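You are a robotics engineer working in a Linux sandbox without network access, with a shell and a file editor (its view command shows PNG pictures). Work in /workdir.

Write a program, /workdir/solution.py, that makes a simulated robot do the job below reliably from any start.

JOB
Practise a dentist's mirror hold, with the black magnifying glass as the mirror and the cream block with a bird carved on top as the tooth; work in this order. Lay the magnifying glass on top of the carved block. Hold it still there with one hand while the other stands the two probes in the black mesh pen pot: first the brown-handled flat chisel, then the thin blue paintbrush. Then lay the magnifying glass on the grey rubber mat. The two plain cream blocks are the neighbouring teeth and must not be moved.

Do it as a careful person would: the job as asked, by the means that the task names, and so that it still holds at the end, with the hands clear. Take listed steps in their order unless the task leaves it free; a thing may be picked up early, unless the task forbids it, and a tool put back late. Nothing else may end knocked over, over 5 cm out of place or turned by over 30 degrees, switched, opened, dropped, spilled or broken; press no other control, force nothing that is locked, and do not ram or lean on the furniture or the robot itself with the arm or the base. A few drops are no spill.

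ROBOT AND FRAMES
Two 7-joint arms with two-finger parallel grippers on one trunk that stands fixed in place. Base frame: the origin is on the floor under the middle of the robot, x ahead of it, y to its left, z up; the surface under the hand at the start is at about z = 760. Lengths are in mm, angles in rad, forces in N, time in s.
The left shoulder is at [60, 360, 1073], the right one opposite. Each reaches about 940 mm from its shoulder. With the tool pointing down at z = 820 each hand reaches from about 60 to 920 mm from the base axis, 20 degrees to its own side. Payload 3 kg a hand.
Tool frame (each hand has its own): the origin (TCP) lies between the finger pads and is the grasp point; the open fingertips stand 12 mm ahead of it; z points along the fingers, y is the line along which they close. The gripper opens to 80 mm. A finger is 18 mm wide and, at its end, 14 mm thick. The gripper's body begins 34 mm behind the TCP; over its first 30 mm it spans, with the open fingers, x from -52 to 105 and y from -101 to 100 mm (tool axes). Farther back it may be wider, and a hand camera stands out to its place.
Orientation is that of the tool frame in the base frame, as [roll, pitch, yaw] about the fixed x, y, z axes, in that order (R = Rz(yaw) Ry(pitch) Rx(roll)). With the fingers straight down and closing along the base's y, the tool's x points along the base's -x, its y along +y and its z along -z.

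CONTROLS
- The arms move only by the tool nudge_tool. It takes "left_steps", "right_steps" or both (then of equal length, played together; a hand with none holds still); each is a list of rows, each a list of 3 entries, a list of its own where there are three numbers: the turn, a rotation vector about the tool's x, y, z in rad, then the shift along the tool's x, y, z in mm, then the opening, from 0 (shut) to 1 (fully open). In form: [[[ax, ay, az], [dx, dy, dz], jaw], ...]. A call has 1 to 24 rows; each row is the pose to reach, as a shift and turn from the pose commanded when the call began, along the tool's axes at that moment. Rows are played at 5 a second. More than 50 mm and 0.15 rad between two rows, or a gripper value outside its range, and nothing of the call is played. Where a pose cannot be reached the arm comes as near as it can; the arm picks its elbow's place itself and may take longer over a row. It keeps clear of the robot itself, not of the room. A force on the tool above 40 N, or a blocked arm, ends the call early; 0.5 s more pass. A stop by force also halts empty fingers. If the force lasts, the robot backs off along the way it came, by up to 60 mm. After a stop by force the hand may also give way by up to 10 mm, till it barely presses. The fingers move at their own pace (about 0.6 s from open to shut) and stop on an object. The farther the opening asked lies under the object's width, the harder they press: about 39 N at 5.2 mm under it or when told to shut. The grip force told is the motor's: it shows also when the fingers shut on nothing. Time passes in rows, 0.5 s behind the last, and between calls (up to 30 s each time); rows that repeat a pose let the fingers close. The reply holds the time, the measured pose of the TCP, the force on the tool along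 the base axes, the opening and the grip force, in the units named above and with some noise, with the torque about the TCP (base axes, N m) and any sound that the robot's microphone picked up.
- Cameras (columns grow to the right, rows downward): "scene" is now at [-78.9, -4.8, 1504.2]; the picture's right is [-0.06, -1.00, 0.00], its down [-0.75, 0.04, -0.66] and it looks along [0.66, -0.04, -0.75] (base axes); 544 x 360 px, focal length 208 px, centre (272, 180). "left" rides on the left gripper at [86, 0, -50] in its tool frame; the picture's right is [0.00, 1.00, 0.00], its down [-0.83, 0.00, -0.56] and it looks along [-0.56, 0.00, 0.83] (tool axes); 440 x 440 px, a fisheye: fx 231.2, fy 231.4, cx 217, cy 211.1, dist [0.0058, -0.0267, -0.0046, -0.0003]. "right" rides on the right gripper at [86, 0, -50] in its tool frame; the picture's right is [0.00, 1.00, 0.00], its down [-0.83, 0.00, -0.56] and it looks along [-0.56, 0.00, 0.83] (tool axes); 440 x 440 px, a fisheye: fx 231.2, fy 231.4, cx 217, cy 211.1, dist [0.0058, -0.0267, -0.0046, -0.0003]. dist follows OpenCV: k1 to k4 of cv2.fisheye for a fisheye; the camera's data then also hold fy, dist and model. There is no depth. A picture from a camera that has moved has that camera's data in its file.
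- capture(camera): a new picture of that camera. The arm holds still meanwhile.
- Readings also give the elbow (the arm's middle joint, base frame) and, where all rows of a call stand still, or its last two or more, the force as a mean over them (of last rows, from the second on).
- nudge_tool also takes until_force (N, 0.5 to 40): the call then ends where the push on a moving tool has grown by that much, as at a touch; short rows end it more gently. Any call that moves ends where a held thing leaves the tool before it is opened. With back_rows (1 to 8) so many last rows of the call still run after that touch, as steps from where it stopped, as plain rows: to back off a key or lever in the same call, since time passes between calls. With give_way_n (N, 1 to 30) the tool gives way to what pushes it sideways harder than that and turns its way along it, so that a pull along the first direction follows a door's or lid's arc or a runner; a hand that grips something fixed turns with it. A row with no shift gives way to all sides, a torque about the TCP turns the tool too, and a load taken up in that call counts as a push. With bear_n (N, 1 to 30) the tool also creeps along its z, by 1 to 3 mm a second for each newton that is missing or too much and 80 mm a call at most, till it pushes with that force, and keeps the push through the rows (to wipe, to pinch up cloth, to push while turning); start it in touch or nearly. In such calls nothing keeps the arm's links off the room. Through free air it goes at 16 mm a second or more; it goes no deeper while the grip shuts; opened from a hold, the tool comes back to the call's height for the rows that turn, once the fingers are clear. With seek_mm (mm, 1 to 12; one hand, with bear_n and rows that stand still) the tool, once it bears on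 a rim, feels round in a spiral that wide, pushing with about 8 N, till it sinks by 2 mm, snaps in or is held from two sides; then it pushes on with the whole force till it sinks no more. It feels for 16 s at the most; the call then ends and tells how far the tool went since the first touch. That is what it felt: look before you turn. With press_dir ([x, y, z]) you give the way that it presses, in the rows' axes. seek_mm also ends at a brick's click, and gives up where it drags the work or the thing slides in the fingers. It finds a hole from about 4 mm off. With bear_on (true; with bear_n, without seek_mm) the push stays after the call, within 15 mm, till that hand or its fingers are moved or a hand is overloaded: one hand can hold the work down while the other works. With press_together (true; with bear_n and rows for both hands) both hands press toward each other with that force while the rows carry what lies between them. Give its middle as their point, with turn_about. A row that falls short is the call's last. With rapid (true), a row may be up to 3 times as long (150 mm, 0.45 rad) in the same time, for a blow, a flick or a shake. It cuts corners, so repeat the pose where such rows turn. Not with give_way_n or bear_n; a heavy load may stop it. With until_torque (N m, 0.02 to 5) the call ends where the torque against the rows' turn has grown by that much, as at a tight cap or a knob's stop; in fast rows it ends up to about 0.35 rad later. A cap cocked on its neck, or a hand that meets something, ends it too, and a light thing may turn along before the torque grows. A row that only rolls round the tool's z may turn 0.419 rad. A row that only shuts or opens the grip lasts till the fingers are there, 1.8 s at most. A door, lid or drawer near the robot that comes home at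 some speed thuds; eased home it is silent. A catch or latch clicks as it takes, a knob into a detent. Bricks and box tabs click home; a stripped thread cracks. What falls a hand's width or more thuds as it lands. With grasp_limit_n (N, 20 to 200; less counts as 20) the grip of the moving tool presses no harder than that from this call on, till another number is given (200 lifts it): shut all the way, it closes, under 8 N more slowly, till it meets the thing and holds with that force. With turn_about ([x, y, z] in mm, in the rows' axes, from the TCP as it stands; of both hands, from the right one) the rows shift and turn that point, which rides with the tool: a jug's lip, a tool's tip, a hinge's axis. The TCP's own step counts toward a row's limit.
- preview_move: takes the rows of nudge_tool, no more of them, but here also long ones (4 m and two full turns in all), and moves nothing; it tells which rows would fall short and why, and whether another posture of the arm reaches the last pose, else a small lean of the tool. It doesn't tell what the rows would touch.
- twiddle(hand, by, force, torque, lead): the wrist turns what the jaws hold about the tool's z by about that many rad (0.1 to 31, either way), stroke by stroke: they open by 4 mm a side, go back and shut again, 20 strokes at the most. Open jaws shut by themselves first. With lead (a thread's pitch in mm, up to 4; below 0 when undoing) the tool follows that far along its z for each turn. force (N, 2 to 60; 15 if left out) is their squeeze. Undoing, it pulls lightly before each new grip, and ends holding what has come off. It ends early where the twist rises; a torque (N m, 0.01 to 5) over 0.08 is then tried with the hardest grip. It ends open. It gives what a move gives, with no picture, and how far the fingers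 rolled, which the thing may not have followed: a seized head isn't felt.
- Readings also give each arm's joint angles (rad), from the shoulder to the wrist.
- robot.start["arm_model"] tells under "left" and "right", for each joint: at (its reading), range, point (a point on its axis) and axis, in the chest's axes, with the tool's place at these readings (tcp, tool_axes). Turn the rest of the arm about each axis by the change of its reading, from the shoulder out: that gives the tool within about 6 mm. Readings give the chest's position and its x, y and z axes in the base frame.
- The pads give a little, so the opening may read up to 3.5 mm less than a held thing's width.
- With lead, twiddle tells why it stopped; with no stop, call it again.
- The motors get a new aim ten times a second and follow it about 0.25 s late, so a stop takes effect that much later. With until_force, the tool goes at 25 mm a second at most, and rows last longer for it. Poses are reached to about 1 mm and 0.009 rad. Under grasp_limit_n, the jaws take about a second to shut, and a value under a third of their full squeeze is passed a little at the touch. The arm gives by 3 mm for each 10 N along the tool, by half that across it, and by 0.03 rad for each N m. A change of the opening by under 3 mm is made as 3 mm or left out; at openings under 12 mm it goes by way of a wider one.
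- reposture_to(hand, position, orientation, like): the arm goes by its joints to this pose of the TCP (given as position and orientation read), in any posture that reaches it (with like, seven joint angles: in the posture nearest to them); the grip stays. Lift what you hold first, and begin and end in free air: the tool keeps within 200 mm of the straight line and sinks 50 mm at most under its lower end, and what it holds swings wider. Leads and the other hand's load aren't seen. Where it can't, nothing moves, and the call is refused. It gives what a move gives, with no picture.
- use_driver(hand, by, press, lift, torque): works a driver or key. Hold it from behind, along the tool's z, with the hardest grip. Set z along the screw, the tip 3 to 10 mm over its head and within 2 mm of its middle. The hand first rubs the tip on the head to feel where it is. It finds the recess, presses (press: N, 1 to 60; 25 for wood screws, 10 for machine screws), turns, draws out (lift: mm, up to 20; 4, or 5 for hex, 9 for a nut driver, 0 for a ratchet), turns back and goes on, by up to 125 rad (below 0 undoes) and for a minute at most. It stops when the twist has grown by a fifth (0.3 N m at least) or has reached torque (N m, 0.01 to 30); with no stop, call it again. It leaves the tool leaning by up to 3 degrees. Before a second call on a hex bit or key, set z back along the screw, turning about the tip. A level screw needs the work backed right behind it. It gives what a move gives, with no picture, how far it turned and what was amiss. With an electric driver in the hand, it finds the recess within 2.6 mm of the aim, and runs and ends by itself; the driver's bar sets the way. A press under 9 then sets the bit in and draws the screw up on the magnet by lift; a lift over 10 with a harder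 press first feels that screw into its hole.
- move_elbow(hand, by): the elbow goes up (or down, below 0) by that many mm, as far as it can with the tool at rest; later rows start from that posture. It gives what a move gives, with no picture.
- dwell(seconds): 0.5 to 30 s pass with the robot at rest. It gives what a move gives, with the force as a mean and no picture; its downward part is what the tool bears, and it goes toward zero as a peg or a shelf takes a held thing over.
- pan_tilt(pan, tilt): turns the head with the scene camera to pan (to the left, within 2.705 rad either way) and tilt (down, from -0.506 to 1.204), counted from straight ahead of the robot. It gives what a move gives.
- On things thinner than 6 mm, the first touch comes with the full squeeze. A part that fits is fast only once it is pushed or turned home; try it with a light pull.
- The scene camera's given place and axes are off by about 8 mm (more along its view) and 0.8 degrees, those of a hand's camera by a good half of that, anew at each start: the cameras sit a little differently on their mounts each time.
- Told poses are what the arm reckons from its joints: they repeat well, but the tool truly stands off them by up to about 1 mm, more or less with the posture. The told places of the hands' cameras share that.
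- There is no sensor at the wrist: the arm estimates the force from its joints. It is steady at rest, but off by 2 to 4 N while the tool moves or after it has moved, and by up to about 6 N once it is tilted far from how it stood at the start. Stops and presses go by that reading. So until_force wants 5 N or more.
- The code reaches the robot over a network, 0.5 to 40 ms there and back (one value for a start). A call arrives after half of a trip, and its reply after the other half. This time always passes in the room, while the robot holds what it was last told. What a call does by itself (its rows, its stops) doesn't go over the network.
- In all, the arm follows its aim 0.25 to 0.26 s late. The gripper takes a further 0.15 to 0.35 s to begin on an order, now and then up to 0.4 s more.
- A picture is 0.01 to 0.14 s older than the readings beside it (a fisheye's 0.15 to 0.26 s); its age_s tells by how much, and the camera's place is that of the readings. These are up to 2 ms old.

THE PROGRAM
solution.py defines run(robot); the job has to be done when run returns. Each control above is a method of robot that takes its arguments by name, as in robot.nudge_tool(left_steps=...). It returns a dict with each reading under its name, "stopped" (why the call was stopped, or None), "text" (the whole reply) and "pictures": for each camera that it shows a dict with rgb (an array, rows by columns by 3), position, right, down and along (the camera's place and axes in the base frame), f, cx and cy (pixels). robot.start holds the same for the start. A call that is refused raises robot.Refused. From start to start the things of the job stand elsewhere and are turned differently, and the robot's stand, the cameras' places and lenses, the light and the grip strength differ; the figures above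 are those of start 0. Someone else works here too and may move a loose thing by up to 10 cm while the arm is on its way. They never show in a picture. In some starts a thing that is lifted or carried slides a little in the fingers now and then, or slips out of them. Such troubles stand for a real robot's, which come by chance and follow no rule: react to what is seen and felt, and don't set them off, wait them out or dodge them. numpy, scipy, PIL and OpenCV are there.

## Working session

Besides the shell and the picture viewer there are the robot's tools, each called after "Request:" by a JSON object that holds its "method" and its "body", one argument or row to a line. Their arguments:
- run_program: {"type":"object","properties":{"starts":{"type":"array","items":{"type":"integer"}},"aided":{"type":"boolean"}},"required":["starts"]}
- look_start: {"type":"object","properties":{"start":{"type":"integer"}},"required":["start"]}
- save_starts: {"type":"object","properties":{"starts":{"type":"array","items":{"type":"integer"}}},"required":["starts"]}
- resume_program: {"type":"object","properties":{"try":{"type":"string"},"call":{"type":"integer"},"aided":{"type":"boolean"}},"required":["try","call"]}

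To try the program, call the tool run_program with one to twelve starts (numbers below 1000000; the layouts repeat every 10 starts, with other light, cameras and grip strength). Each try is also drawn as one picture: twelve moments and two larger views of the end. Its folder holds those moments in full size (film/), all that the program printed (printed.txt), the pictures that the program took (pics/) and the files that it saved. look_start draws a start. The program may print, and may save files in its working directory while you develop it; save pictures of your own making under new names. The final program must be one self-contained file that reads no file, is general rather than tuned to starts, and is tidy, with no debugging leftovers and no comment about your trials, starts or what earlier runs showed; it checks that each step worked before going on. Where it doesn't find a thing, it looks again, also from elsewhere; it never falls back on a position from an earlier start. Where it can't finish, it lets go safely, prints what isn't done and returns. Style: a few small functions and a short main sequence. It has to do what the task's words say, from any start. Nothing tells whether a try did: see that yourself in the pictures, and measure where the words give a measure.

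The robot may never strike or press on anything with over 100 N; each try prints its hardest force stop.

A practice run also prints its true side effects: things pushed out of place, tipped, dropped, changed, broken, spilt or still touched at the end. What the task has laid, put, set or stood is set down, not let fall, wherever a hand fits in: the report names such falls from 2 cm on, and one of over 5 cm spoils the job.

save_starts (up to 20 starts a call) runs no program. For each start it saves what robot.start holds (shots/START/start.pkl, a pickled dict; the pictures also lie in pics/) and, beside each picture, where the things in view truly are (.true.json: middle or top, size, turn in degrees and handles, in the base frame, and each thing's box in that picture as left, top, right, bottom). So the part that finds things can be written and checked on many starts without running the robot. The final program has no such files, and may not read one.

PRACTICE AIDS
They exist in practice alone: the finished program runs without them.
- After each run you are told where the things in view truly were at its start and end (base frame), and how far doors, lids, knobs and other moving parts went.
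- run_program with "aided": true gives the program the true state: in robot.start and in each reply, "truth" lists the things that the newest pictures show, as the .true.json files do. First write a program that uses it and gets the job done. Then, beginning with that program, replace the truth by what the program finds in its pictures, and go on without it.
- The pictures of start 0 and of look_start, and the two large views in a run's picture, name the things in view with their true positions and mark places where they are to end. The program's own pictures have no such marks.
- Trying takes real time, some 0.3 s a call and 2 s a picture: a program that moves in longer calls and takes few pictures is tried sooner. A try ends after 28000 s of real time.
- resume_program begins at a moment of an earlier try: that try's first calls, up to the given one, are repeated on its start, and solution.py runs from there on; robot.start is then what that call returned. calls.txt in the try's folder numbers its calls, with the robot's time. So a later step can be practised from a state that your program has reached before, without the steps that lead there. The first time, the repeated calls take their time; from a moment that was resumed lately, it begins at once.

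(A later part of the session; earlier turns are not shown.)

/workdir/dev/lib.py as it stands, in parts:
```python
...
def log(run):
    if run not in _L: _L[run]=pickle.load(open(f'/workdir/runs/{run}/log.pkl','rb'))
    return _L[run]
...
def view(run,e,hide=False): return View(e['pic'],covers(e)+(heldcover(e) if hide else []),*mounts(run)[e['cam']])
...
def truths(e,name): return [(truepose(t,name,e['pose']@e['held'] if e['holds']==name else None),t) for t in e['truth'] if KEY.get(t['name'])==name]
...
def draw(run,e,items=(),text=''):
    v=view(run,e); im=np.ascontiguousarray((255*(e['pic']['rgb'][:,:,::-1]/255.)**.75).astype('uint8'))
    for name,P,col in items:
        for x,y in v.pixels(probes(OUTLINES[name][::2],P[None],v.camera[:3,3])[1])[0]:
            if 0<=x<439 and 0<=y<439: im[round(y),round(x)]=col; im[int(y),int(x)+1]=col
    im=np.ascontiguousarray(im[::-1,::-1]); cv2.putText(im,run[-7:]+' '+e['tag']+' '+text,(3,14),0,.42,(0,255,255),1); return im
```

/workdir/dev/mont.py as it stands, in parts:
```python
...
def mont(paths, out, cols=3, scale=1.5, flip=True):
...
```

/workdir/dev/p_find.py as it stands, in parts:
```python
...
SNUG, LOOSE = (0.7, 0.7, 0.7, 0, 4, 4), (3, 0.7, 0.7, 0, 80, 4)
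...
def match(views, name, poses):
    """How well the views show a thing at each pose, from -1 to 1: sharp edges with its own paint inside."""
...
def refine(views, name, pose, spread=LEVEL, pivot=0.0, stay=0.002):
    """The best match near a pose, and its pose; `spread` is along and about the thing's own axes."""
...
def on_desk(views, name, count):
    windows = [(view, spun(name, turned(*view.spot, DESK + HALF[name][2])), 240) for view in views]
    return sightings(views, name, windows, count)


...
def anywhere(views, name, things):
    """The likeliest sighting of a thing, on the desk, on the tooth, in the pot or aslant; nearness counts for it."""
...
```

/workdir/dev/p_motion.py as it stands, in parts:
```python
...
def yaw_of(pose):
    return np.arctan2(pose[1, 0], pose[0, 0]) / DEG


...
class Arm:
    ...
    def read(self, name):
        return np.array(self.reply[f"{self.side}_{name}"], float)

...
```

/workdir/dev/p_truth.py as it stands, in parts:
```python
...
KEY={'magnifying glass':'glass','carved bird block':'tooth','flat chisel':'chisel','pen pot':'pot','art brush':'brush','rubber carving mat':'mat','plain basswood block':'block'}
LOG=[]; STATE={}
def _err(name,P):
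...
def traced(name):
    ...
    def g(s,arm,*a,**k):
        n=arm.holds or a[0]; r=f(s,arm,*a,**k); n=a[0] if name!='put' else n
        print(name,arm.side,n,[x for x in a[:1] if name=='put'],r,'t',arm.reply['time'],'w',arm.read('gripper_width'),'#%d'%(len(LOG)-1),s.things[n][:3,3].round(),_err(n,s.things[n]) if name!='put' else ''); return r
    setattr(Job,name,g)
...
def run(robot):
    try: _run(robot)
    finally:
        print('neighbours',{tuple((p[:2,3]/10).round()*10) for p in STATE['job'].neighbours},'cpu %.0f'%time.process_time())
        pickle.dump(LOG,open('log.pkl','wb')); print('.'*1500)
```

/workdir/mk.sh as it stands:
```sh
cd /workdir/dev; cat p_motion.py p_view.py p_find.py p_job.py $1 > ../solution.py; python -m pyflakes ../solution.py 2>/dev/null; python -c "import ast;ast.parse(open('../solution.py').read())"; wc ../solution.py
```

Request:
{"method": "run_program", "body": {
  "starts": [20,21],
  "aided": true
}}

```text
start 20: the program ran to its end; ended at 344 s after 308 calls; force stops 0; side effects: none; picture: runs/013_start20/film.png
truly, at the start (base frame, mm): magnifying glass middle [379.0, -279.0, 769.0], turned 96.0 degrees; carved bird block middle [433.0, -74.0, 791.0], turned -70.0 degrees; flat chisel middle [509.0, 71.0, 771.0], turned -25.0 degrees; pen pot middle [419.0, 201.0, 809.0], turned -170.0 degrees; art brush middle [210.0, 317.0, 765.0], turned -97.0 degrees; rubber carving mat middle [530.0, -285.0, 761.0], turned -87.0 degrees; plain basswood block middle [680.0, 50.0, 791.0], turned -90.0 degrees; plain basswood block middle [592.0, -141.0, 791.0], turned -21.0 degrees; sanding block middle [515.0, 385.0, 775.0], turned -10.0 degrees; alt key middle [740.0, 322.0, 776.0], slid to -0.0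 (shut 0.0, open 3.0); function key middle [727.0, 342.0, 776.0], slid to -0.0 (shut 0.0, open 3.0); amplifier power switch middle [629.0, -439.0, 823.0], turned to -22.0 degrees (shut -22.0, open 22.0); control key middle [715.0, 362.0, 776.0], slid to -0.0 (shut 0.0, open 3.0); space bar middle [779.0, 262.0, 776.0], slid to -0.0 (shut 0.0, open 3.0); letter x key middle [763.0, 322.0, 778.0], slid to -0.0 (shut 0.0, open 3.0); letter z key middle [752.0, 338.0, 778.0], slid to -0.0 (shut 0.0, open 3.0)
truly, at the end (base frame, mm): magnifying glass middle [526.0, -291.0, 772.0], turned 49.0 degrees; carved bird block middle [433.0, -74.0, 791.0], turned -70.0 degrees; flat chisel middle [405.0, 215.0, 836.0], turned -41.0 degrees; pen pot middle [418.0, 202.0, 809.0], turned -169.0 degrees; art brush middle [392.0, 187.0, 857.0], turned -160.0 degrees; rubber carving mat middle [530.0, -285.0, 761.0], turned -87.0 degrees; plain basswood block middle [680.0, 50.0, 791.0], turned -90.0 degrees; plain basswood block middle [592.0, -141.0, 791.0], turned -21.0 degrees; sanding block middle [515.0, 385.0, 775.0], turned -10.0 degrees; source knob middle [632.0, -489.0, 822.0], turned to 0.0 degrees (shut 0.0, open 70.0); volume knob middle [635.0, -545.0, 822.0], turned to 0.0 degrees (shut 0.0, open 270.0); wide gouge middle [490.0, 555.0, 776.0], turned -88.0 degrees; narrow gouge middle [532.0, 555.0, 776.0], turned -92.0 degrees; amplifier middle [650.0, -500.0, 787.0], turned -90.0 degrees; speaker plug middle [677.0, -552.0, 826.0], turned -90.0 degrees; tool tray middle [535.0, 555.0, 771.0], turned -90.0 degrees
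truly, parts that move: alt key slides from 0 (shut) to 3 (open) mm: -0 at the start, -0 to -0 on the way, -0 at the end; function key slides from 0 (shut) to 3 (open) mm: -0 at the start, -0 to -0 on the way, -0 at the end; amplifier power switch turns from -22 (shut) to 22 (open) degrees: -22 at the start, -22 to -22 on the way, -22 at the end; control key slides from 0 (shut) to 3 (open) mm: -0 at the start, -0 to -0 on the way, -0 at the end; space bar slides from 0 (shut) to 3 (open) mm: -0 at the start, -0 to -0 on the way, -0 at the end; letter x key slides from 0 (shut) to 3 (open) mm: -0 at the start, -0 to -0 on the way, -0 at the end; letter z key slides from 0 (shut) to 3 (open) mm: -0 at the start, -0 to -0 on the way, -0 at the end; source knob turns from 0 (shut) to 70 (open) degrees: 0 at the start, 0 to 0 on the way, 0 at the end
ading -160
   touch 11.3 above
put left brush ['pot'] True t 282.2 w 79.7 #52 [413. 182. 877.] 
   anywhere brush 0.74 [393. 187. 856.] err [ 1. -0. -1.] yaw -1
seek left brush [] None t 292.0 w 79.7 #54 [393. 187. 856.] err [ 1. -0. -1.] yaw -1
   plan cost 0.0 gap 44.7 by 52 heading 91
   tracked glass 0.46 [ 435. -100.  830.] err [0. 0. 0.] yaw 1
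   tracked glass 0.41 [435. -99. 830.] err [0. 1. 0.] yaw 1
take right glass [] True t 311.0 w 16.7 #57 [435. -99. 830.] err [0. 1. 0.] yaw 1
   plan cost 2.9 gap 26.2 by 21 heading 49
   slid glass #59 [ 1.9  0.9 -0.8] 7.1 err [0. 2. 0.] yaw 0
   touch 7.4 above
put right glass ['mat'] True t 328.7 w 79.7 #60 [ 525. -291.  772.] 
   anywhere glass 0.65 [ 524. -292.  772.] err [-2. -1.  0.] yaw -0
seek right glass [] None t 337.4 w 79.7 #62 [ 524. -292.  772.] err [-2. -1.  0.] yaw -0
The job is done.
neighbours {(np.float64(590.0), np.float64(-130.0)), (np.float64(590.0), np.float64(-140.0)), (np.float64(680.0), np.float64(50.0))} cpu 50
............................................................................................................................................................................................................................................................................................................................................................................................................................................................................................................................................................................................................................................................................................................................................................................................................................................................................................................................................................................................................................................................................................................................................................................................................................................................................................................................................................................................................................................................................................................................................................

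start 21: the program ran to its end; ended at 265 s after 202 calls; force stops 0; side effects: none; picture: runs/013_start21/film.png
truly, at the start (base frame, mm): magnifying glass middle [353.0, -448.0, 769.0], turned -32.0 degrees; carved bird block middle [516.0, -146.0, 791.0], turned -6.0 degrees; flat chisel middle [559.0, 71.0, 771.0], turned -25.0 degrees; pen pot middle [393.0, 207.0, 809.0], turned 57.0 degrees; art brush middle [292.0, -51.0, 765.0], turned 60.0 degrees; rubber carving mat middle [565.0, -314.0, 761.0], turned 81.0 degrees; plain basswood block middle [730.0, 50.0, 791.0], turned -90.0 degrees; plain basswood block middle [698.0, -139.0, 791.0], turned -16.0 degrees; sanding block middle [565.0, 385.0, 775.0], turned -10.0 degrees; space bar middle [829.0, 261.0, 776.0], slid to -0.0 (shut 0.0, open 3.0); alt key middle [790.0, 322.0, 776.0], slid to -0.0 (shut 0.0, open 3.0); function key middle [777.0, 342.0, 776.0], slid to -0.0 (shut 0.0, open 3.0); alt graph key middle [867.0, 201.0, 776.0], slid to -0.0 (shut 0.0, open 3.0); control key middle [765.0, 362.0, 776.0], slid to -0.0 (shut 0.0, open 3.0); letter v key middle [833.0, 290.0, 778.0], slid to -0.0 (shut 0.0, open 3.0); letter c key middle [823.0, 306.0, 778.0], slid to -0.0 (shut 0.0, open 3.0)
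truly, at the end (base frame, mm): magnifying glass middle [559.0, -321.0, 772.0], turned 35.0 degrees; carved bird block middle [516.0, -146.0, 791.0], turned -6.0 degrees; flat chisel middle [377.0, 218.0, 837.0], turned -30.0 degrees; pen pot middle [393.0, 207.0, 809.0], turned 57.0 degrees; art brush middle [364.0, 202.0, 857.0], turned -176.0 degrees; rubber carving mat middle [565.0, -314.0, 761.0], turned 81.0 degrees; plain basswood block middle [730.0, 50.0, 791.0], turned -90.0 degrees; plain basswood block middle [698.0, -139.0, 791.0], turned -16.0 degrees; sanding block middle [565.0, 385.0, 775.0], turned -10.0 degrees; source knob middle [682.0, -489.0, 822.0], turned to 0.0 degrees (shut 0.0, open 70.0); wide gouge middle [540.0, 555.0, 776.0], turned -88.0 degrees; narrow gouge middle [582.0, 555.0, 776.0], turned -92.0 degrees; volume knob middle [685.0, -545.0, 822.0], turned to 0.0 degrees (shut 0.0, open 270.0); tool tray middle [585.0, 555.0, 771.0], turned -90.0 degrees; amplifier middle [700.0, -500.0, 787.0], turned -90.0 degrees; speaker plug middle [727.0, -553.0, 826.0], turned -90.0 degrees
truly, parts that move: space bar slides from 0 (shut) to 3 (open) mm: -0 at the start, -0 to -0 on the way, -0 at the end; alt key slides from 0 (shut) to 3 (open) mm: -0 at the start, -0 to -0 on the way, -0 at the end; function key slides from 0 (shut) to 3 (open) mm: -0 at the start, -0 to -0 on the way, -0 at the end; alt graph key slides from 0 (shut) to 3 (open) mm: -0 at the start, -0 to -0 on the way, -0 at the end; control key slides from 0 (shut) to 3 (open) mm: -0 at the start, -0 to -0 on the way, -0 at the end; letter v key slides from 0 (shut) to 3 (open) mm: -0 at the start, -0 to -0 on the way, -0 at the end; letter c key slides from 0 (shut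) to 3 (open) mm: -0 at the start, -0 to -0 on the way, -0 at the end; amplifier power switch turns from -22 (shut) to 22 (open) degrees: -22 at the start, -22 to -22 on the way, -22 at the end
rue t 173.0 w 6.7 #32 [292. -51. 764.] err [-0.  0. -0.] yaw -0
   plan cost 1.5 gap 11.1 by 197 heading 180
   touch 8.8 above
put left brush ['pot'] True t 202.5 w 79.8 #36 [389. 187. 877.] 
   anywhere brush 1.06 [365. 200. 855.] err [ 1. -2. -2.] yaw -1
seek left brush [] None t 213.9 w 79.8 #38 [365. 200. 855.] err [ 1. -2. -2.] yaw -1
   plan cost 0.0 gap 54.2 by 52 heading 91
   tracked glass 0.55 [ 519. -174.  830.] err [1. 0. 0.] yaw 0
   tracked glass 0.53 [ 519. -174.  830.] err [1. 0. 0.] yaw 0
take right glass [] True t 234.6 w 16.6 #41 [ 519. -174.  830.] err [1. 0. 0.] yaw 0
   plan cost 2.2 gap 38.9 by 37 heading 35
   touch 7.2 above
put right glass ['mat'] True t 252.8 w 79.5 #44 [ 559. -321.  772.] 
   anywhere glass 0.78 [ 559. -323.  772.] err [ 0. -2.  0.] yaw 1
seek right glass [] None t 261.8 w 79.5 #46 [ 559. -323.  772.] err [ 0. -2.  0.] yaw 1
The job is done.
neighbours {(np.float64(730.0), np.float64(50.0)), (np.float64(700.0), np.float64(-140.0))} cpu 35
.......................................................................................................................................................................................................................................................................................................................................................................................................................................................................................................................................................................................................................................................................................................................................................................................................................................................................................................................................................................................................................................................................................................................................................................................................................................................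.....................................................................................................................................................................................................................................................................................................
```

```bash
cd /workdir && grep -v '^\.\.\.\.' runs/013_start20/printed.txt | head -75 | cut -c1-130; python - <<'E'
s=open('/workdir/dev/p_truth.py').read()
s=s.replace("LOG=[]; STATE={}","LOG=[]; STATE={}; _print=print; _F=open('dbg.txt','w')\ndef dbg(*a): _print(*a,file=_F,flush=True)").replace("print('","dbg('").replace("print(name","dbg(name").replace("; dbg('.'*1500)","").replace("_dbg(","_print(")
s=s.replace("{tuple((p[:2,3]/10).round()*10) for p in STATE['job'].neighbours}","[p[:2,3].round().tolist() for p in STATE['job'].neighbours]")
open('/workdir/dev/p_truth.py','w').write(s)
E
sh mk.sh p_truth.py
```

```text
   survey tooth 0.76 next 0.74 err [161. -67.   0.] yaw -41
   survey pot 0.58 next 0.25 err [0. 0. 0.] yaw 165
   survey mat 0.90 next 0.61 err [0. 1. 0.] yaw 1
   survey glass 0.78 next 0.43 err [ 1. -1.  0.] yaw -1
   survey chisel 0.69 next 0.60 err [-0.  0. -0.] yaw 1
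   survey brush 0.80 next 0.40 err [-1.  2. -0.] yaw -1
   plan cost 0.6 gap 71.9 by 238 heading -86
   tracked brush 0.79 [211. 317. 764.] err [ 1. -0. -0.] yaw 0
   tracked brush 0.76 [212. 317. 764.] err [ 2.  0. -0.] yaw 1
take right brush [] True t 68.7 w 6.8 #12 [212. 317. 764.] err [ 2.  0. -0.] yaw 1
   plan cost 3.4 gap 17.6 by 41 heading -157
   touch 7.0 above
put right brush [None] True t 88.3 w 80.0 #15 [410. 120. 765.] 
   anywhere brush 1.03 [412. 120. 764.] err [ 0.  0. -0.] yaw -0
seek right brush [] None t 94.9 w 80.0 #17 [412. 120. 764.] err [ 0.  0. -0.] yaw -0
   plan cost 1.5 gap 14.7 by 32 heading 144
   plan cost 0.4 gap 62.3 by 113 heading 95
   plan cost 0.4 gap 108.9 by 113 heading 95
   tracked glass 0.56 [ 380. -279.  769.] err [1. 0. 0.] yaw -0
   tracked glass 0.47 [ 380. -276.  769.] err [1. 3. 0.] yaw -0
take right glass [] True t 113.6 w 17.1 #20 [ 380. -276.  769.] err [1. 3. 0.] yaw -0
   DROPPED the glass slipped from the fingers 115.1 [ 380. -280.  835.]
   anywhere glass 0.84 [ 381. -285.  769.] err [ 0. -2.  0.] yaw -0
seek right glass [] None t 125.9 w 79.7 #22 [ 381. -285.  769.] err [ 0. -2.  0.] yaw -0
   plan cost 1.0 gap 98.2 by 103 heading 108
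   tracked glass 0.56 [ 381. -284.  769.] err [-0. -1.  0.] yaw 0
   tracked glass 0.53 [ 381. -283.  769.] err [ 0. -0.  0.] yaw 0
take right glass [] True t 139.2 w 16.7 #25 [ 381. -283.  769.] err [ 0. -0.  0.] yaw 0
   plan cost 0.0 gap 38.4 by 46 heading 90
   touch 6.5 above
put right glass ['tooth'] True t 155.2 w 79.7 #28 [ 435. -102.  829.] 
   anywhere glass 0.84 [ 435. -102.  830.] err [ 0. -1.  0.] yaw 0
seek right glass [] None t 163.1 w 79.7 #30 [ 435. -102.  830.] err [ 0. -1.  0.] yaw 0
   plan cost 0.0 gap 47.3 by 55 heading 91
   tracked glass 0.38 [435. -98. 830.] err [0. 3. 0.] yaw -0
   tracked glass 0.39 [ 435. -102.  830.] err [ 0. -1.  0.] yaw 0
take right glass [] True t 174.5 w 24.2 #33 [ 435. -102.  830.] err [ 0. -1.  0.] yaw 0
   plan cost 1.0 gap 12.3 by 35 heading 144
   tracked chisel 0.62 [506.  71. 770.] err [-3. -0. -0.] yaw -0
   tracked chisel 0.53 [506.  70. 770.] err [-3. -1. -0.] yaw -1
take left chisel [] True t 191.2 w 20.5 #36 [506.  70. 770.] err [-3. -1. -0.] yaw -1
   plan cost 1.5 gap 20.2 by 113 heading 141
   DROPPED the chisel slipped from the fingers 198.5 [ 416.  205. 1016.]
   anywhere chisel 0.45 [403. -41. 770.] err [  -2. -257.  -66.] yaw 46
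   anywhere chisel 0.23 [457. 232. 830.] err [52. 16. -6.] yaw -172
   anywhere chisel 0.45 [510. 588. 770.] err [105. 372. -66.] yaw 133
   anywhere chisel 0.34 [511. 607. 770.] err [106. 391. -66.] yaw 132
   anywhere chisel 0.42 [483. 226. 815.] err [ 78.  10. -21.] yaw -121
   anywhere chisel 0.63 [413. 214. 823.] err [  8.  -2. -13.] yaw -110
seek left chisel [] None t 243.9 w 79.7 #45 [413. 214. 823.] err [  8.  -2. -13.] yaw -110
   plan cost 0.3 gap 21.2 by 40 heading -156
   tracked brush 0.79 [411. 119. 764.] err [-1. -1. -0.] yaw -0
   tracked brush 0.76 [411. 119. 764.] err [-1. -1. -0.] yaw -0
take left brush [] True t 256.7 w 6.8 #48 [411. 119. 764.] err [-1. -1. -0.] yaw -0
   plan cost 0.0 gap 15.4 by 130 heading -160
   touch 11.3 above
put left brush ['pot'] True t 282.2 w 79.7 #52 [413. 182. 877.] 
   anywhere brush 0.74 [393. 187. 856.] err [ 1. -0. -1.] yaw -1
seek left brush [] None t 292.0 w 79.7 #54 [393. 187. 856.] err [ 1. -0. -1.] yaw -1
   plan cost 0.0 gap 44.7 by 52 heading 91
   tracked glass 0.46 [ 435. -100.  830.] err [0. 0. 0.] yaw 1
   tracked glass 0.41 [435. -99. 830.] err [0. 1. 0.] yaw 1
take right glass [] True t 311.0 w 16.7 #57 [435. -99. 830.] err [0. 1. 0.] yaw 1
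   plan cost 2.9 gap 26.2 by 21 heading 49
   slid glass #59 [ 1.9  0.9 -0.8] 7.1 err [0. 2. 0.] yaw 0
   touch 7.4 above
put right glass ['mat'] True t 328.7 w 79.7 #60 [ 525. -291.  772.] 
   anywhere glass 0.65 [ 524. -292.  772.] err [-2. -1.  0.] yaw -0
seek right glass [] None t 337.4 w 79.7 #62 [ 524. -292.  772.] err [-2. -1.  0.] yaw -0
The job is done.
neighbours {(np.float64(590.0), np.float64(-130.0)), (np.float64(590.0), np.float64(-140.0)), (np.float64(680.0), np.float64(50.0)
  880  5443 45245 ../solution.py
```

View /workdir/runs/013_start20/film.png

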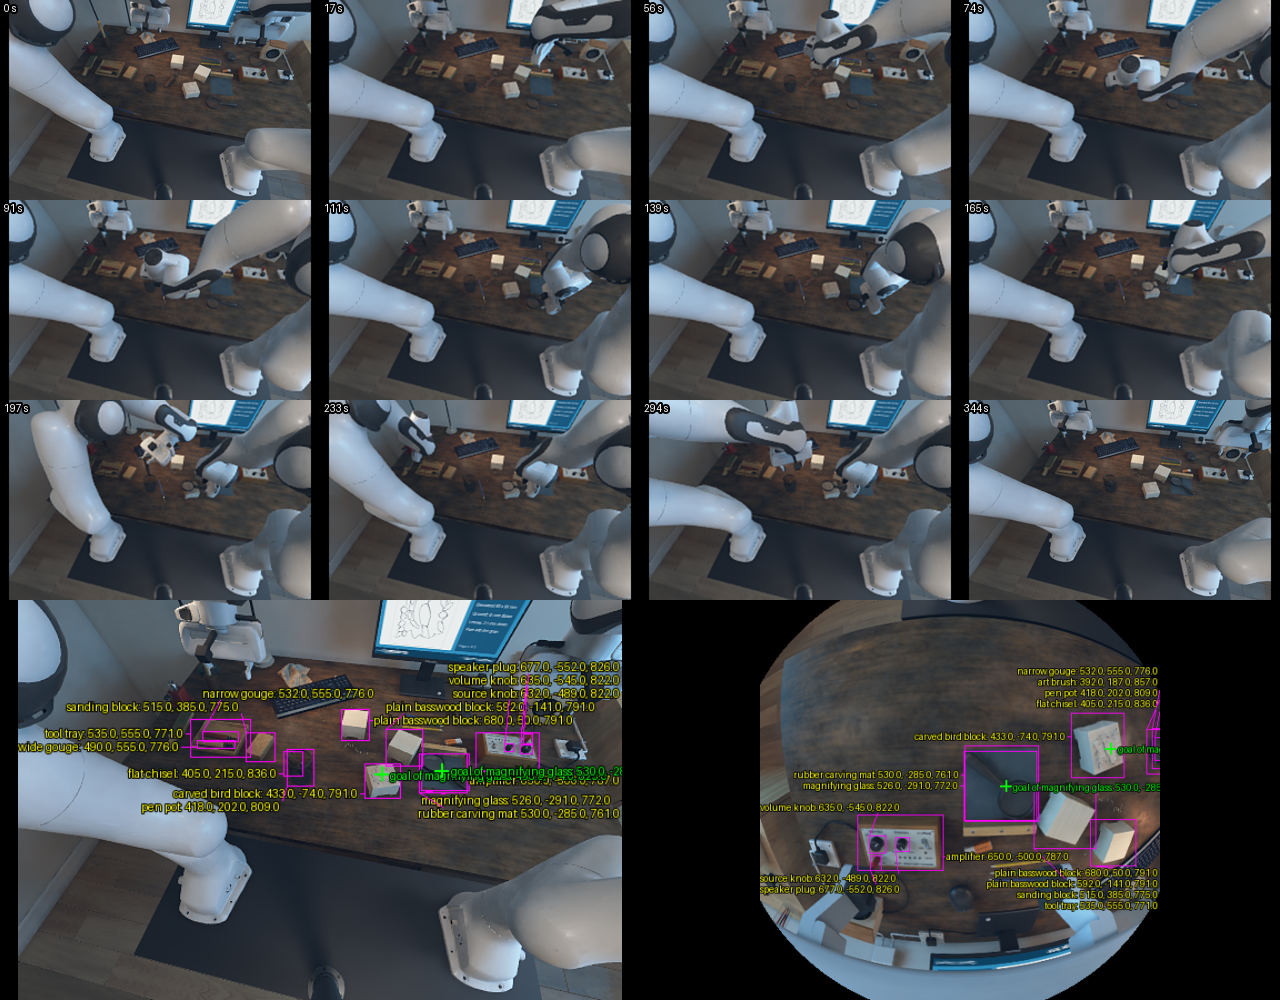

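```bash
cd /workdir && cat > /tmp/a.py <<'E'
exec(open('/workdir/dev/ev2.py').read().split("if __name__")[0])
import warnings; warnings.simplefilter('ignore')
r='013_start20'; L=log(r); ims=[]; n='chisel'
for i in (39,40,45):
    e=L[i]; T=truths(e,n)[0][0]; V=[view(r,x,True) for x in L[i-1:i+1]]; s,P=anywhere(V,n,e['things']); s2,P2=refine(V,n,T,SNUG)
    print(i,e['tag'],round(s,2),P[:3,3].round(),P[:3,0].round(2),'true',round(s2,2),T[:3,3],T[:3,0].round(2),[round(float(match([v],n,P2[None])[0]),2) for v in V],[v.camera[:3,3].round() for v in V])
    ims+=[draw(r,x,[(n,P,(0,0,255)),(n,P2,(0,255,0))]) for x in L[i-1:i+1]]
V=[view(r,e) for e in L[:10]]; S=on_desk(V,n,20); print([(round(s,2),p[:2,3].round().tolist(),round(yaw_of(p))) for s,p in S[:12]])
b=[x for x in S if np.linalg.norm((x.pose-S[0].pose)[:2,3])>30][0]
ims+=[draw(r,L[k],[(n,b.pose,(0,0,255))]) for k in (1,3)]
mont(ims,'v/a.png',4,1,flip=False)
E
python /tmp/a.py 2>&1 | grep -v Warn
```

```text
39 seek:chisel::250 0.59 [410. 212. 834.] [ 0.19 -0.18 -0.97] true 0.27 [405. 216. 836.] [ 0.22 -0.19 -0.96] [0.0, 0.31] [array([480., 149., 954.]), array([ 409.,  221., 1010.])]
40 seek:chisel::330 0.44 [403. -41. 770.] [1.   0.08 0.  ] true -0.02 [405. 216. 836.] [ 0.22 -0.19 -0.96] [0.25, -0.21] [array([ 409.,  221., 1010.]), array([ 349.,   92., 1010.])]
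45 seek:chisel::330 0.63 [413. 214. 823.] [-0.18 -0.1  -0.98] true 0.23 [405. 216. 836.] [ 0.22 -0.19 -0.96] [0.0, 0.26] [array([ 621.,  530., 1010.]), array([ 498.,  234., 1010.])]
[(np.float64(0.69), [509.0, 71.0], -24), (np.float64(0.69), [509.0, 71.0], -24), (np.float64(0.65), [508.0, 70.0], -24), (np.float64(0.6), [786.0, -217.0], -94), (np.float64(0.46), [800.0, -220.0], -105), (np.float64(0.39), [514.0, 79.0], -34), (np.float64(0.38), [744.0, 415.0], -137), (np.float64(0.31), [738.0, 261.0], -53), (np.float64(0.28), [796.0, 169.0], -53), (np.float64(0.28), [819.0, 130.0], -51), (np.float64(0.24), [767.0, 212.0], 116), (np.float64(0.24), [836.0, 108.0], -53)]
```

View /workdir/v/a.png

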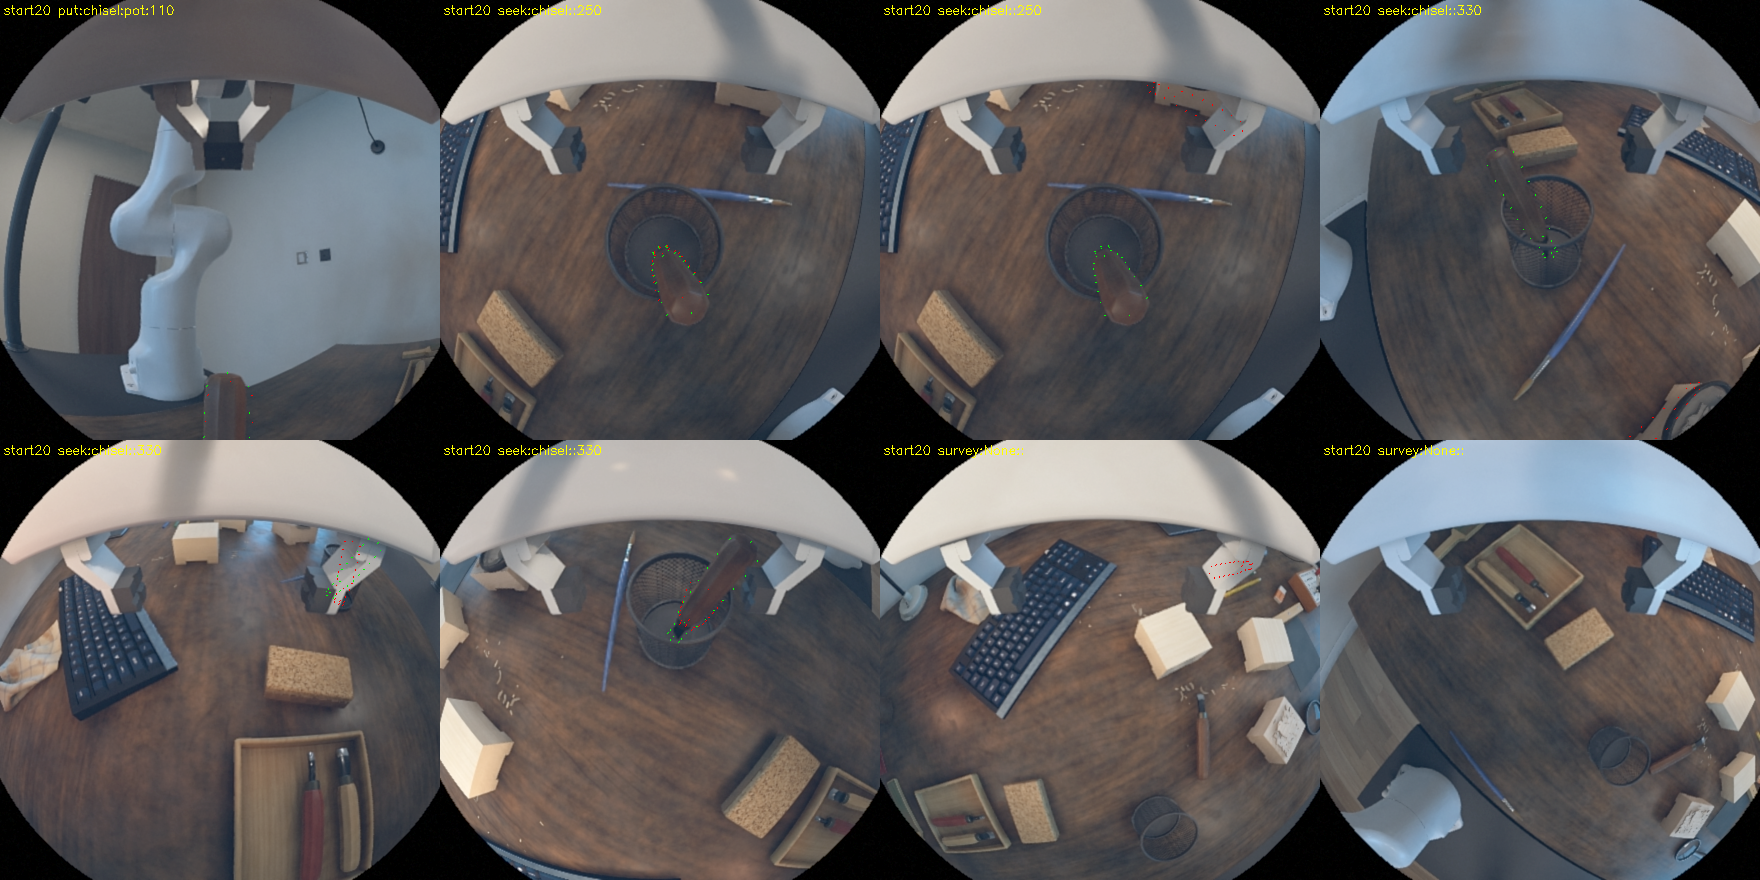

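```bash
cd /workdir; cat mk.sh; wc -l dev/*.py; cat dev/p_motion.py dev/p_view.py
```

```text
cd /workdir/dev; cat p_motion.py p_view.py p_find.py p_job.py $1 > ../solution.py; python -m pyflakes ../solution.py 2>/dev/null; python -c "import ast;ast.parse(open('../solution.py').read())"; wc ../solution.py
    39 dev/base0.py
    24 dev/cam.py
    37 dev/ev1.py
    25 dev/ev2.py
    52 dev/ev3.py
    41 dev/lib.py
    16 dev/mont.py
   100 dev/old_find.py
   206 dev/old_job.py
   210 dev/old_motion.py
    70 dev/old_view.py
   162 dev/p_aided.py
   184 dev/p_find.py
   310 dev/p_job.py
   227 dev/p_motion.py
    40 dev/p_oracle.py
    69 dev/p_truth.py
    90 dev/p_view.py
    11 dev/showlog.py
    67 dev/tune.py
  1980 total
"""Dentist's mirror hold: the right hand lays and holds the magnifying glass, the left stands the probes.

Lengths are in mm. A thing's pose is that of its middle, with x toward the lens, the blade or the bristles.
"""
from collections import namedtuple
from contextlib import suppress
from itertools import combinations, product

import cv2
import numpy as np
from scipy.optimize import least_squares
from scipy.spatial import cKDTree
from scipy.spatial.transform import Rotation, Slerp

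DESK = 760.0
DEG = np.pi / 180


class Failed(Exception):
    """A step that could not be brought off."""


class Unreachable(Failed):
    """No pose for a step is both clear and within reach."""


class Dropped(Failed):
    """The held thing has left the fingers."""


# Geometry

def frame(position, turn=np.eye(3)):
    pose = np.eye(4)
    pose[:3, :3], pose[:3, 3] = turn, position
    return pose


def turned(x, y, z, yaw=0.0, dip=0.0):
    return frame([x, y, z], Rotation.from_euler("ZY", [yaw, dip], degrees=True).as_matrix())


def hand_pose(position, heading, lean=0.0):
    """Fingers down, with the camera facing `heading`; `lean` points the fingers that way too."""
    return turned(*position, heading, 180 - lean)


def yaw_of(pose):
    return np.arctan2(pose[1, 0], pose[0, 0]) / DEG


def raised(pose, height):
    return frame(pose[:3, 3] + [0, 0, height], pose[:3, :3])


def place(pose, points):
    return np.asarray(points, float) @ pose[:3, :3].T + pose[:3, 3]


def apart(one, two):
    """How far two poses differ, a degree counting as a millimetre."""
    step = np.linalg.inv(one) @ two
    return np.hypot(np.linalg.norm(step[:3, 3]), Rotation.from_matrix(step[:3, :3]).magnitude() / DEG)


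def box(xs, ys, zs, step=8):
    """Points on the faces of a box."""
    axes = [np.linspace(a, b, int((b - a) / step) + 2) for a, b in (xs, ys, zs)]
    points = np.stack(np.meshgrid(*axes), -1).reshape(-1, 3)
    return points[((points == points.min(0)) | (points == points.max(0))).any(1)]


def tube(radius, zs, x=0.0):
    return np.array([[x + radius * np.cos(a), radius * np.sin(a), z] for a in np.linspace(0, 2 * np.pi, 32)
                     for z in np.linspace(*zs, int((zs[1] - zs[0]) / 8) + 2)])


def fingers(opening):
    one = np.vstack([box((-9, 9), (0, 14), (-8, 12)), box((-10, 10), (8, 27), (-34, -8))]) + [0, opening / 2, 0]
    return np.array([one, one * [1, -1, 1]])


PALM = np.vstack([box((-23, 23), (-101, 101), (-100, -34), 12), box((-53, -23), (-19, 19), (-82, -42)),
                  place(turned(95, 0, -63, dip=-34), box(*[(-16, 16)] * 3)), tube(46, (-250, -100))[::3]])
SHAPES = {"tooth": box((-45, 45), (-45, 45), (-31, 31)), "pot": tube(40, (-49, 49)),
          "mat": box((-75, 75), (-75, 75), (-1.5, 1.5), 200),
          "glass": np.vstack([tube(41, (-9, 9), 54), box((-95, 12), (-11, 11), (-9, 9))]),
          "chisel": np.vstack([box((-75, 33), (-9, 9), (-10.5, 10.5)), box((33, 75), (-6, 6), (-2, 2))]),
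          "brush": box((-112, 112), (-3, 3), (-4.5, 4.5))}
FOOT = {"glass": 1, "chisel": 1, "brush": -1}
HALF = {name: shape.max(0) for name, shape in SHAPES.items()}


# Arms

class Arm:
    """One arm: its readings, its kinematics and its moves."""

    def __init__(self, robot, side, readings):
        self.robot, self.side, self.sign = robot, side, 1 if side == "left" else -1
        self.reply, self.opening, self.mount, self.cast = readings, 80, np.eye(4), 0
        self.holds, self.held = None, None
        model = robot.start["arm_model"][side]
        chest = frame(robot.start["chest position"], np.array(robot.start["chest axes"]).T)
        self.at, self.limits = np.array(model["at"]), np.array(model["range"])
        self.points = place(chest, model["point"])
        self.axes = np.array(model["axis"]) @ chest[:3, :3].T
        self.axes /= np.linalg.norm(self.axes, axis=1, keepdims=True)
        self.tool = chest @ frame(model["tcp"], Rotation.from_matrix(np.array(model["tool_axes"]).T).as_matrix())

    def read(self, name):
        return np.array(self.reply[f"{self.side}_{name}"], float)

    @property
    def pose(self):
        return frame(self.read("position"), Rotation.from_euler("xyz", self.read("orientation")).as_matrix())

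    def body(self, opening):
        """Points on the hand and on what it holds, in the tool frame."""
        return np.vstack([PALM, *fingers(opening)] + ([place(self.held, SHAPES[self.holds])] if self.holds else []))

    def forward(self, joints):
        """Tool poses, joint points and joint axes for rows of joint angles."""
        motion = np.tile(np.eye(4), (len(joints), 1, 1))
        points, axes = [], []
        for point, axis, angle in zip(self.points, self.axes, (joints - self.at).T):
            points.append(motion[:, :3, :3] @ point + motion[:, :3, 3])
            axes.append(motion[:, :3, :3] @ axis)
            step = np.tile(np.eye(4), (len(joints), 1, 1))
            step[:, :3, :3] = Rotation.from_rotvec(angle[:, None] * axis).as_matrix()
            step[:, :3, 3] = point - step[:, :3, :3] @ point
            motion = motion @ step
        return motion @ self.tool, np.stack(points, 1), np.stack(axes, 1)

    def solve(self, goals, joints):
        """Elbow-up joint angles for the goals, and how strained each posture is (inf: out of reach)."""
        low, high = self.limits.T
        for turn in range(60):
            poses, points, axes = self.forward(joints)
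            twist = Rotation.from_matrix(goals[:, :3, :3] @ poses[:, :3, :3].transpose(0, 2, 1)).as_rotvec()
            miss = np.hstack([(goals[:, :3, 3] - poses[:, :3, 3]) / 400, twist])
            jacobian = np.concatenate([np.cross(axes, poses[:, None, :3, 3] - points) / 400, axes], 2)
            inverse = jacobian @ np.linalg.inv(jacobian.transpose(0, 2, 1) @ jacobian + 1e-3 * np.eye(6))
            crowding = np.maximum(low + 0.35 - joints, 0) - np.maximum(joints - high + 0.35, 0)
            ease = (crowding - joints * [0, 0, 0.15, 0, 0, 0, 0]) * (turn < 52)
            step = ease + np.einsum("nij,nj->ni", inverse, miss - np.einsum("nij,ni->nj", jacobian, ease))
            joints = np.clip(joints + step / np.maximum(1, 3 * np.abs(step).max(1, keepdims=True)), low, high)
        strain = (30 * (crowding ** 2).sum(1) + (np.maximum(1250 - points[:, 3, 2], 0) / 100) ** 2
                  + 4 * np.maximum(np.abs(joints[:, 4]) - 1.5, 0))
        fits = (np.abs(miss).max(1) < 0.005) & (np.minimum(joints - low, high - joints).min(1) > 0.04)
        return joints, np.where(fits, strain, np.inf)

    def bones(self, joints):
        """Points along the forearm and the wrist."""
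        poses, points, _ = self.forward(joints)
        chain = np.stack([points[:, 3], points[:, 4], *(poses[:, :3, 3] - d * poses[:, :3, 2] for d in (207, 120))], 1)
        return np.concatenate([chain[:, :-1] * (1 - k) + chain[:, 1:] * k for k in np.linspace(0, 1, 6)], 1)

    def postures(self, goals, hovers, other):
        """Up to three postures over each goal, one for each way of winding the wrist, and their costs."""
        bearing = -self.sign * np.arctan2(*(goals[0, :2, 3] - self.points[0, :2])[::-1])
        seeds = np.tile([[bearing, 0.3, 0, 2.5, 0, 0.9, roll] for roll in (-2.8, -0.8, 1.2)], (len(goals), 1))
        down, strain = self.solve(np.repeat(goals, 3, 0), seeds)
        up, strain_up = self.solve(np.repeat(hovers, 3, 0), down)
        column = [[*self.points[0, :2], z] for z in np.arange(DESK, self.points[0, 2] + 40, 40)]
        fixed = cKDTree(np.vstack([other.bones(other.read("joint angles")[None])[0], column]))
        room = fixed.query(np.concatenate([self.bones(down), self.bones(up)], 1))[0].min(1)
        return up, (strain + strain_up + (np.maximum(200 - room, 0) / 30) ** 2 + np.abs(up - down).max(1) ** 2
                    + 0.15 * np.abs(up - self.read("joint angles")).sum(1))

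    def sweep(self, joints):
        """The poses that the tool passes when the joints turn evenly to a posture."""
        start = self.solve(self.pose[None], self.read("joint angles")[None])[0][0]
        return self.forward(np.linspace(start, joints, 18))[0]

    def rows(self, poses):
        rows, last = [], np.zeros(3)
        for step in np.linalg.inv(self.pose) @ np.array(poses):
            turn = Rotation.from_matrix(step[:3, :3]).as_rotvec()
            if np.linalg.norm(turn - last) > np.pi:
                turn *= 1 - 2 * np.pi / np.linalg.norm(turn)
            rows.append([turn.tolist(), step[:3, 3].tolist(), self.opening / 80])
            last = turn
        return {f"{self.side}_steps": rows}

    def can(self, poses):
        return "short" not in self.robot.preview_move(**self.rows(poses))["text"]

    def play(self, poses, **options):
        self.reply.update(self.robot.nudge_tool(**self.rows(poses), **options))
        if self.holds and self.read("gripper_width") < 2:
            raise Dropped(f"the {self.holds} slipped from the fingers")
        return not self.reply["stopped"] and "out of reach" not in self.reply["text"]

    def move(self, *poses, pace=36, **options):
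        """Moves through the poses at `pace` mm a row; False where the move was stopped."""
        poses = np.array([self.pose, *poses])
        turns = Rotation.from_matrix(poses[:, :3, :3])
        legs = np.maximum(np.linalg.norm(np.diff(poses[:, :3, 3], axis=0), axis=1) / pace,
                          (turns[:-1].inv() * turns[1:]).magnitude() / 0.12)
        marks = np.cumsum([0, *(legs + 1e-3)])
        times = np.linspace(0, marks[-1], int(marks[-1]) + 2)[1:]
        path = [frame([np.interp(t, marks, axis) for axis in poses[:, :3, 3].T], turn)
                for t, turn in zip(times, Slerp(marks, turns)(times).as_matrix())]
        return all(self.play(path[first:first + 24], **options) for first in range(0, len(path), 24))

    def lower(self, goal, pace=5):
        """Sinks gently to the goal and returns by how much a touch, felt twice, kept it higher."""
        if not self.move(goal, pace=pace, until_force=6) and self.pose[2, 3] > goal[2, 3] + 12:
            self.move(raised(self.pose, 6))
            self.move(goal, pace=2, until_force=7)
        return self.pose[2, 3] - goal[2, 3]

    def grip(self, opening):
        self.opening, self.holds = opening, None
        self.play([self.pose] * 2)

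    def let_go(self):
        self.grip(min(80, self.read("gripper_width") + 30))
        self.move(self.pose @ turned(0, 0, -25), self.pose @ turned(0, 0, -60), pace=20)
        self.grip(80)

    def picture(self):
        """A picture from the settled hand, and the parts of the hand that stand in it."""
        self.reply.update(self.robot.dwell(seconds=0.5))
        parts = [*fingers(self.read("gripper_width"))] + [box((-22, 22), (y, y + 26), (-70, -35)) for y in range(-104, 104, 26)]
        return self.robot.capture(camera=self.side)["pictures"][self.side], [place(self.pose, part) for part in parts]


# Pictures

class View:
    """One picture of a hand's camera, as (bright, blue, purple) log colours to be looked up at points of the room."""

    def __init__(self, picture, covers, mount=np.eye(4), cast=0):
        self.lens = picture
        self.camera = frame(picture["position"], np.array([picture[k] for k in ("right", "down", "along")]).T) @ mount
        self.spot = self.camera[:2, 3] + 150 * self.camera[:2, 2]
        logs = np.log(cv2.GaussianBlur(np.float32(picture["rgb"]), (0, 0), 0.7) + 12)
        self.colour = np.float32(logs @ np.array([[1 / 3] * 3, [-1, 0, 1], [0.5, -1, 0.5]]).T - cast)
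        rows, columns = np.indices(logs.shape[:2])
        self.colour[np.hypot(columns - picture["cx"], rows - picture["cy"]) > 0.975 * picture["f"]] = np.nan
        self.hide(covers)

    def hide(self, covers):
        hidden = np.zeros(self.colour.shape[:2], np.uint8)
        for points in covers:
            cv2.fillConvexPoly(hidden, cv2.convexHull(self.pixels(points).round().astype(np.int32)), 1)
        self.colour[cv2.dilate(hidden, np.ones((7, 7))) > 0] = np.nan

    def pixels(self, points):
        lens = self.lens
        ray = (points - self.camera[:3, 3]) @ self.camera[:3, :3]
        off = np.hypot(ray[..., :1], ray[..., 1:2]) + 1e-9
        angle = np.minimum(np.arctan2(off, ray[..., 2:]), 1.4)
        bent = angle * np.polyval([*lens["dist"][::-1], 1], angle ** 2)
        return np.float32(ray[..., :2] * bent / off * [lens["f"], lens["fy"]] + [lens["cx"], lens["cy"]])

    def colours(self, points):
        """The colours at rows by columns of points; nan where the camera does not see them."""
        return cv2.remap(self.colour, self.pixels(points), None, cv2.INTER_LINEAR, borderValue=(np.nan,) * 3)


def level_grid(middle, reach, step, height):
    xs, ys = (np.arange(m - r, m + r, step) for m, r in zip(middle, reach))
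    return np.stack(np.broadcast_arrays(xs[None], ys[:, None], height), -1)


def shifted(values):
    """Poses for small shifts and turns, the turns in mm at an arm of 500."""
    poses = np.tile(np.eye(4), (*values.shape[:-1], 1, 1))
    poses[..., :3, :3], poses[..., :3, 3] = Rotation.from_rotvec(values[..., 3:] / 500).as_matrix(), values[..., :3]
    return poses


def mount_error(views):
    """How a camera sits on its mount: the correction under which its views agree on the grain of the desk."""
    grid = level_grid(views[-1].camera[:2, 3] + [180, 0], (300, 380), 2, DESK)
    greys = [view.colours(grid)[..., 0] for view in views]
    grains = [grey - cv2.GaussianBlur(grey, (0, 0), 4) for grey in greys]
    pairs = []
    for a, b in combinations(range(len(views)), 2):
        one, two = (np.uint8(np.clip(np.nan_to_num(grains[k]) * 600, -127, 127) + 128) for k in (a, b))
        both = cv2.erode(np.uint8(np.isfinite(grains[a] + grains[b])), np.ones((15, 15)))
        here = cv2.goodFeaturesToTrack(one, 500, 0.002, 9, mask=both, blockSize=11)
        if here is None:
            continue
        there, found, miss = cv2.calcOpticalFlowPyrLK(one, two, here, None, maxLevel=2)
        good = (found[:, 0] > 0) & (miss[:, 0] < np.median(miss))
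        pairs.append([(views[k].camera, place(np.linalg.inv(views[k].camera), grid[0, 0] + 2 * np.c_[p[good, 0], np.zeros(good.sum())]))
                      for k, p in ((a, here), (b, there))])

    def hits(camera, rays):
        rays = rays @ camera[:3, :3].T
        return camera[:2, 3] + rays[:, :2] * (DESK - camera[2, 3]) / rays[:, 2:]

    def misses(values):
        gaps = [np.subtract(*(hits(camera @ shifted(values), rays) for camera, rays in pair)).ravel() for pair in pairs]
        gaps = np.concatenate(gaps)
        return np.concatenate([np.sign(gaps) * np.sqrt(np.log1p((gaps / scale) ** 2)), values / 3])

    values = np.zeros(6)
    for scale in (4, 1.5, 0.6):
        values = least_squares(misses, values).x
    return shifted(values)


def desk_colour(views):
    grid = level_grid((520, views[-1].camera[1, 3]), (220, 250), 8, DESK)
    return np.nanmedian([view.colours(grid) for view in views], (0, 1, 2))


def bystanders(views):
    """Points at the height of the palm that every view shows bright, so that something may stand there."""
    grid = level_grid((560, 0), (340, 640), 8, DESK + 55)
    greys = np.array([view.colours(grid)[..., 0] for view in views])
    return grid[((greys > 0.45).sum(0) > 1) & ~(greys < 0.45).any(0)]
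```

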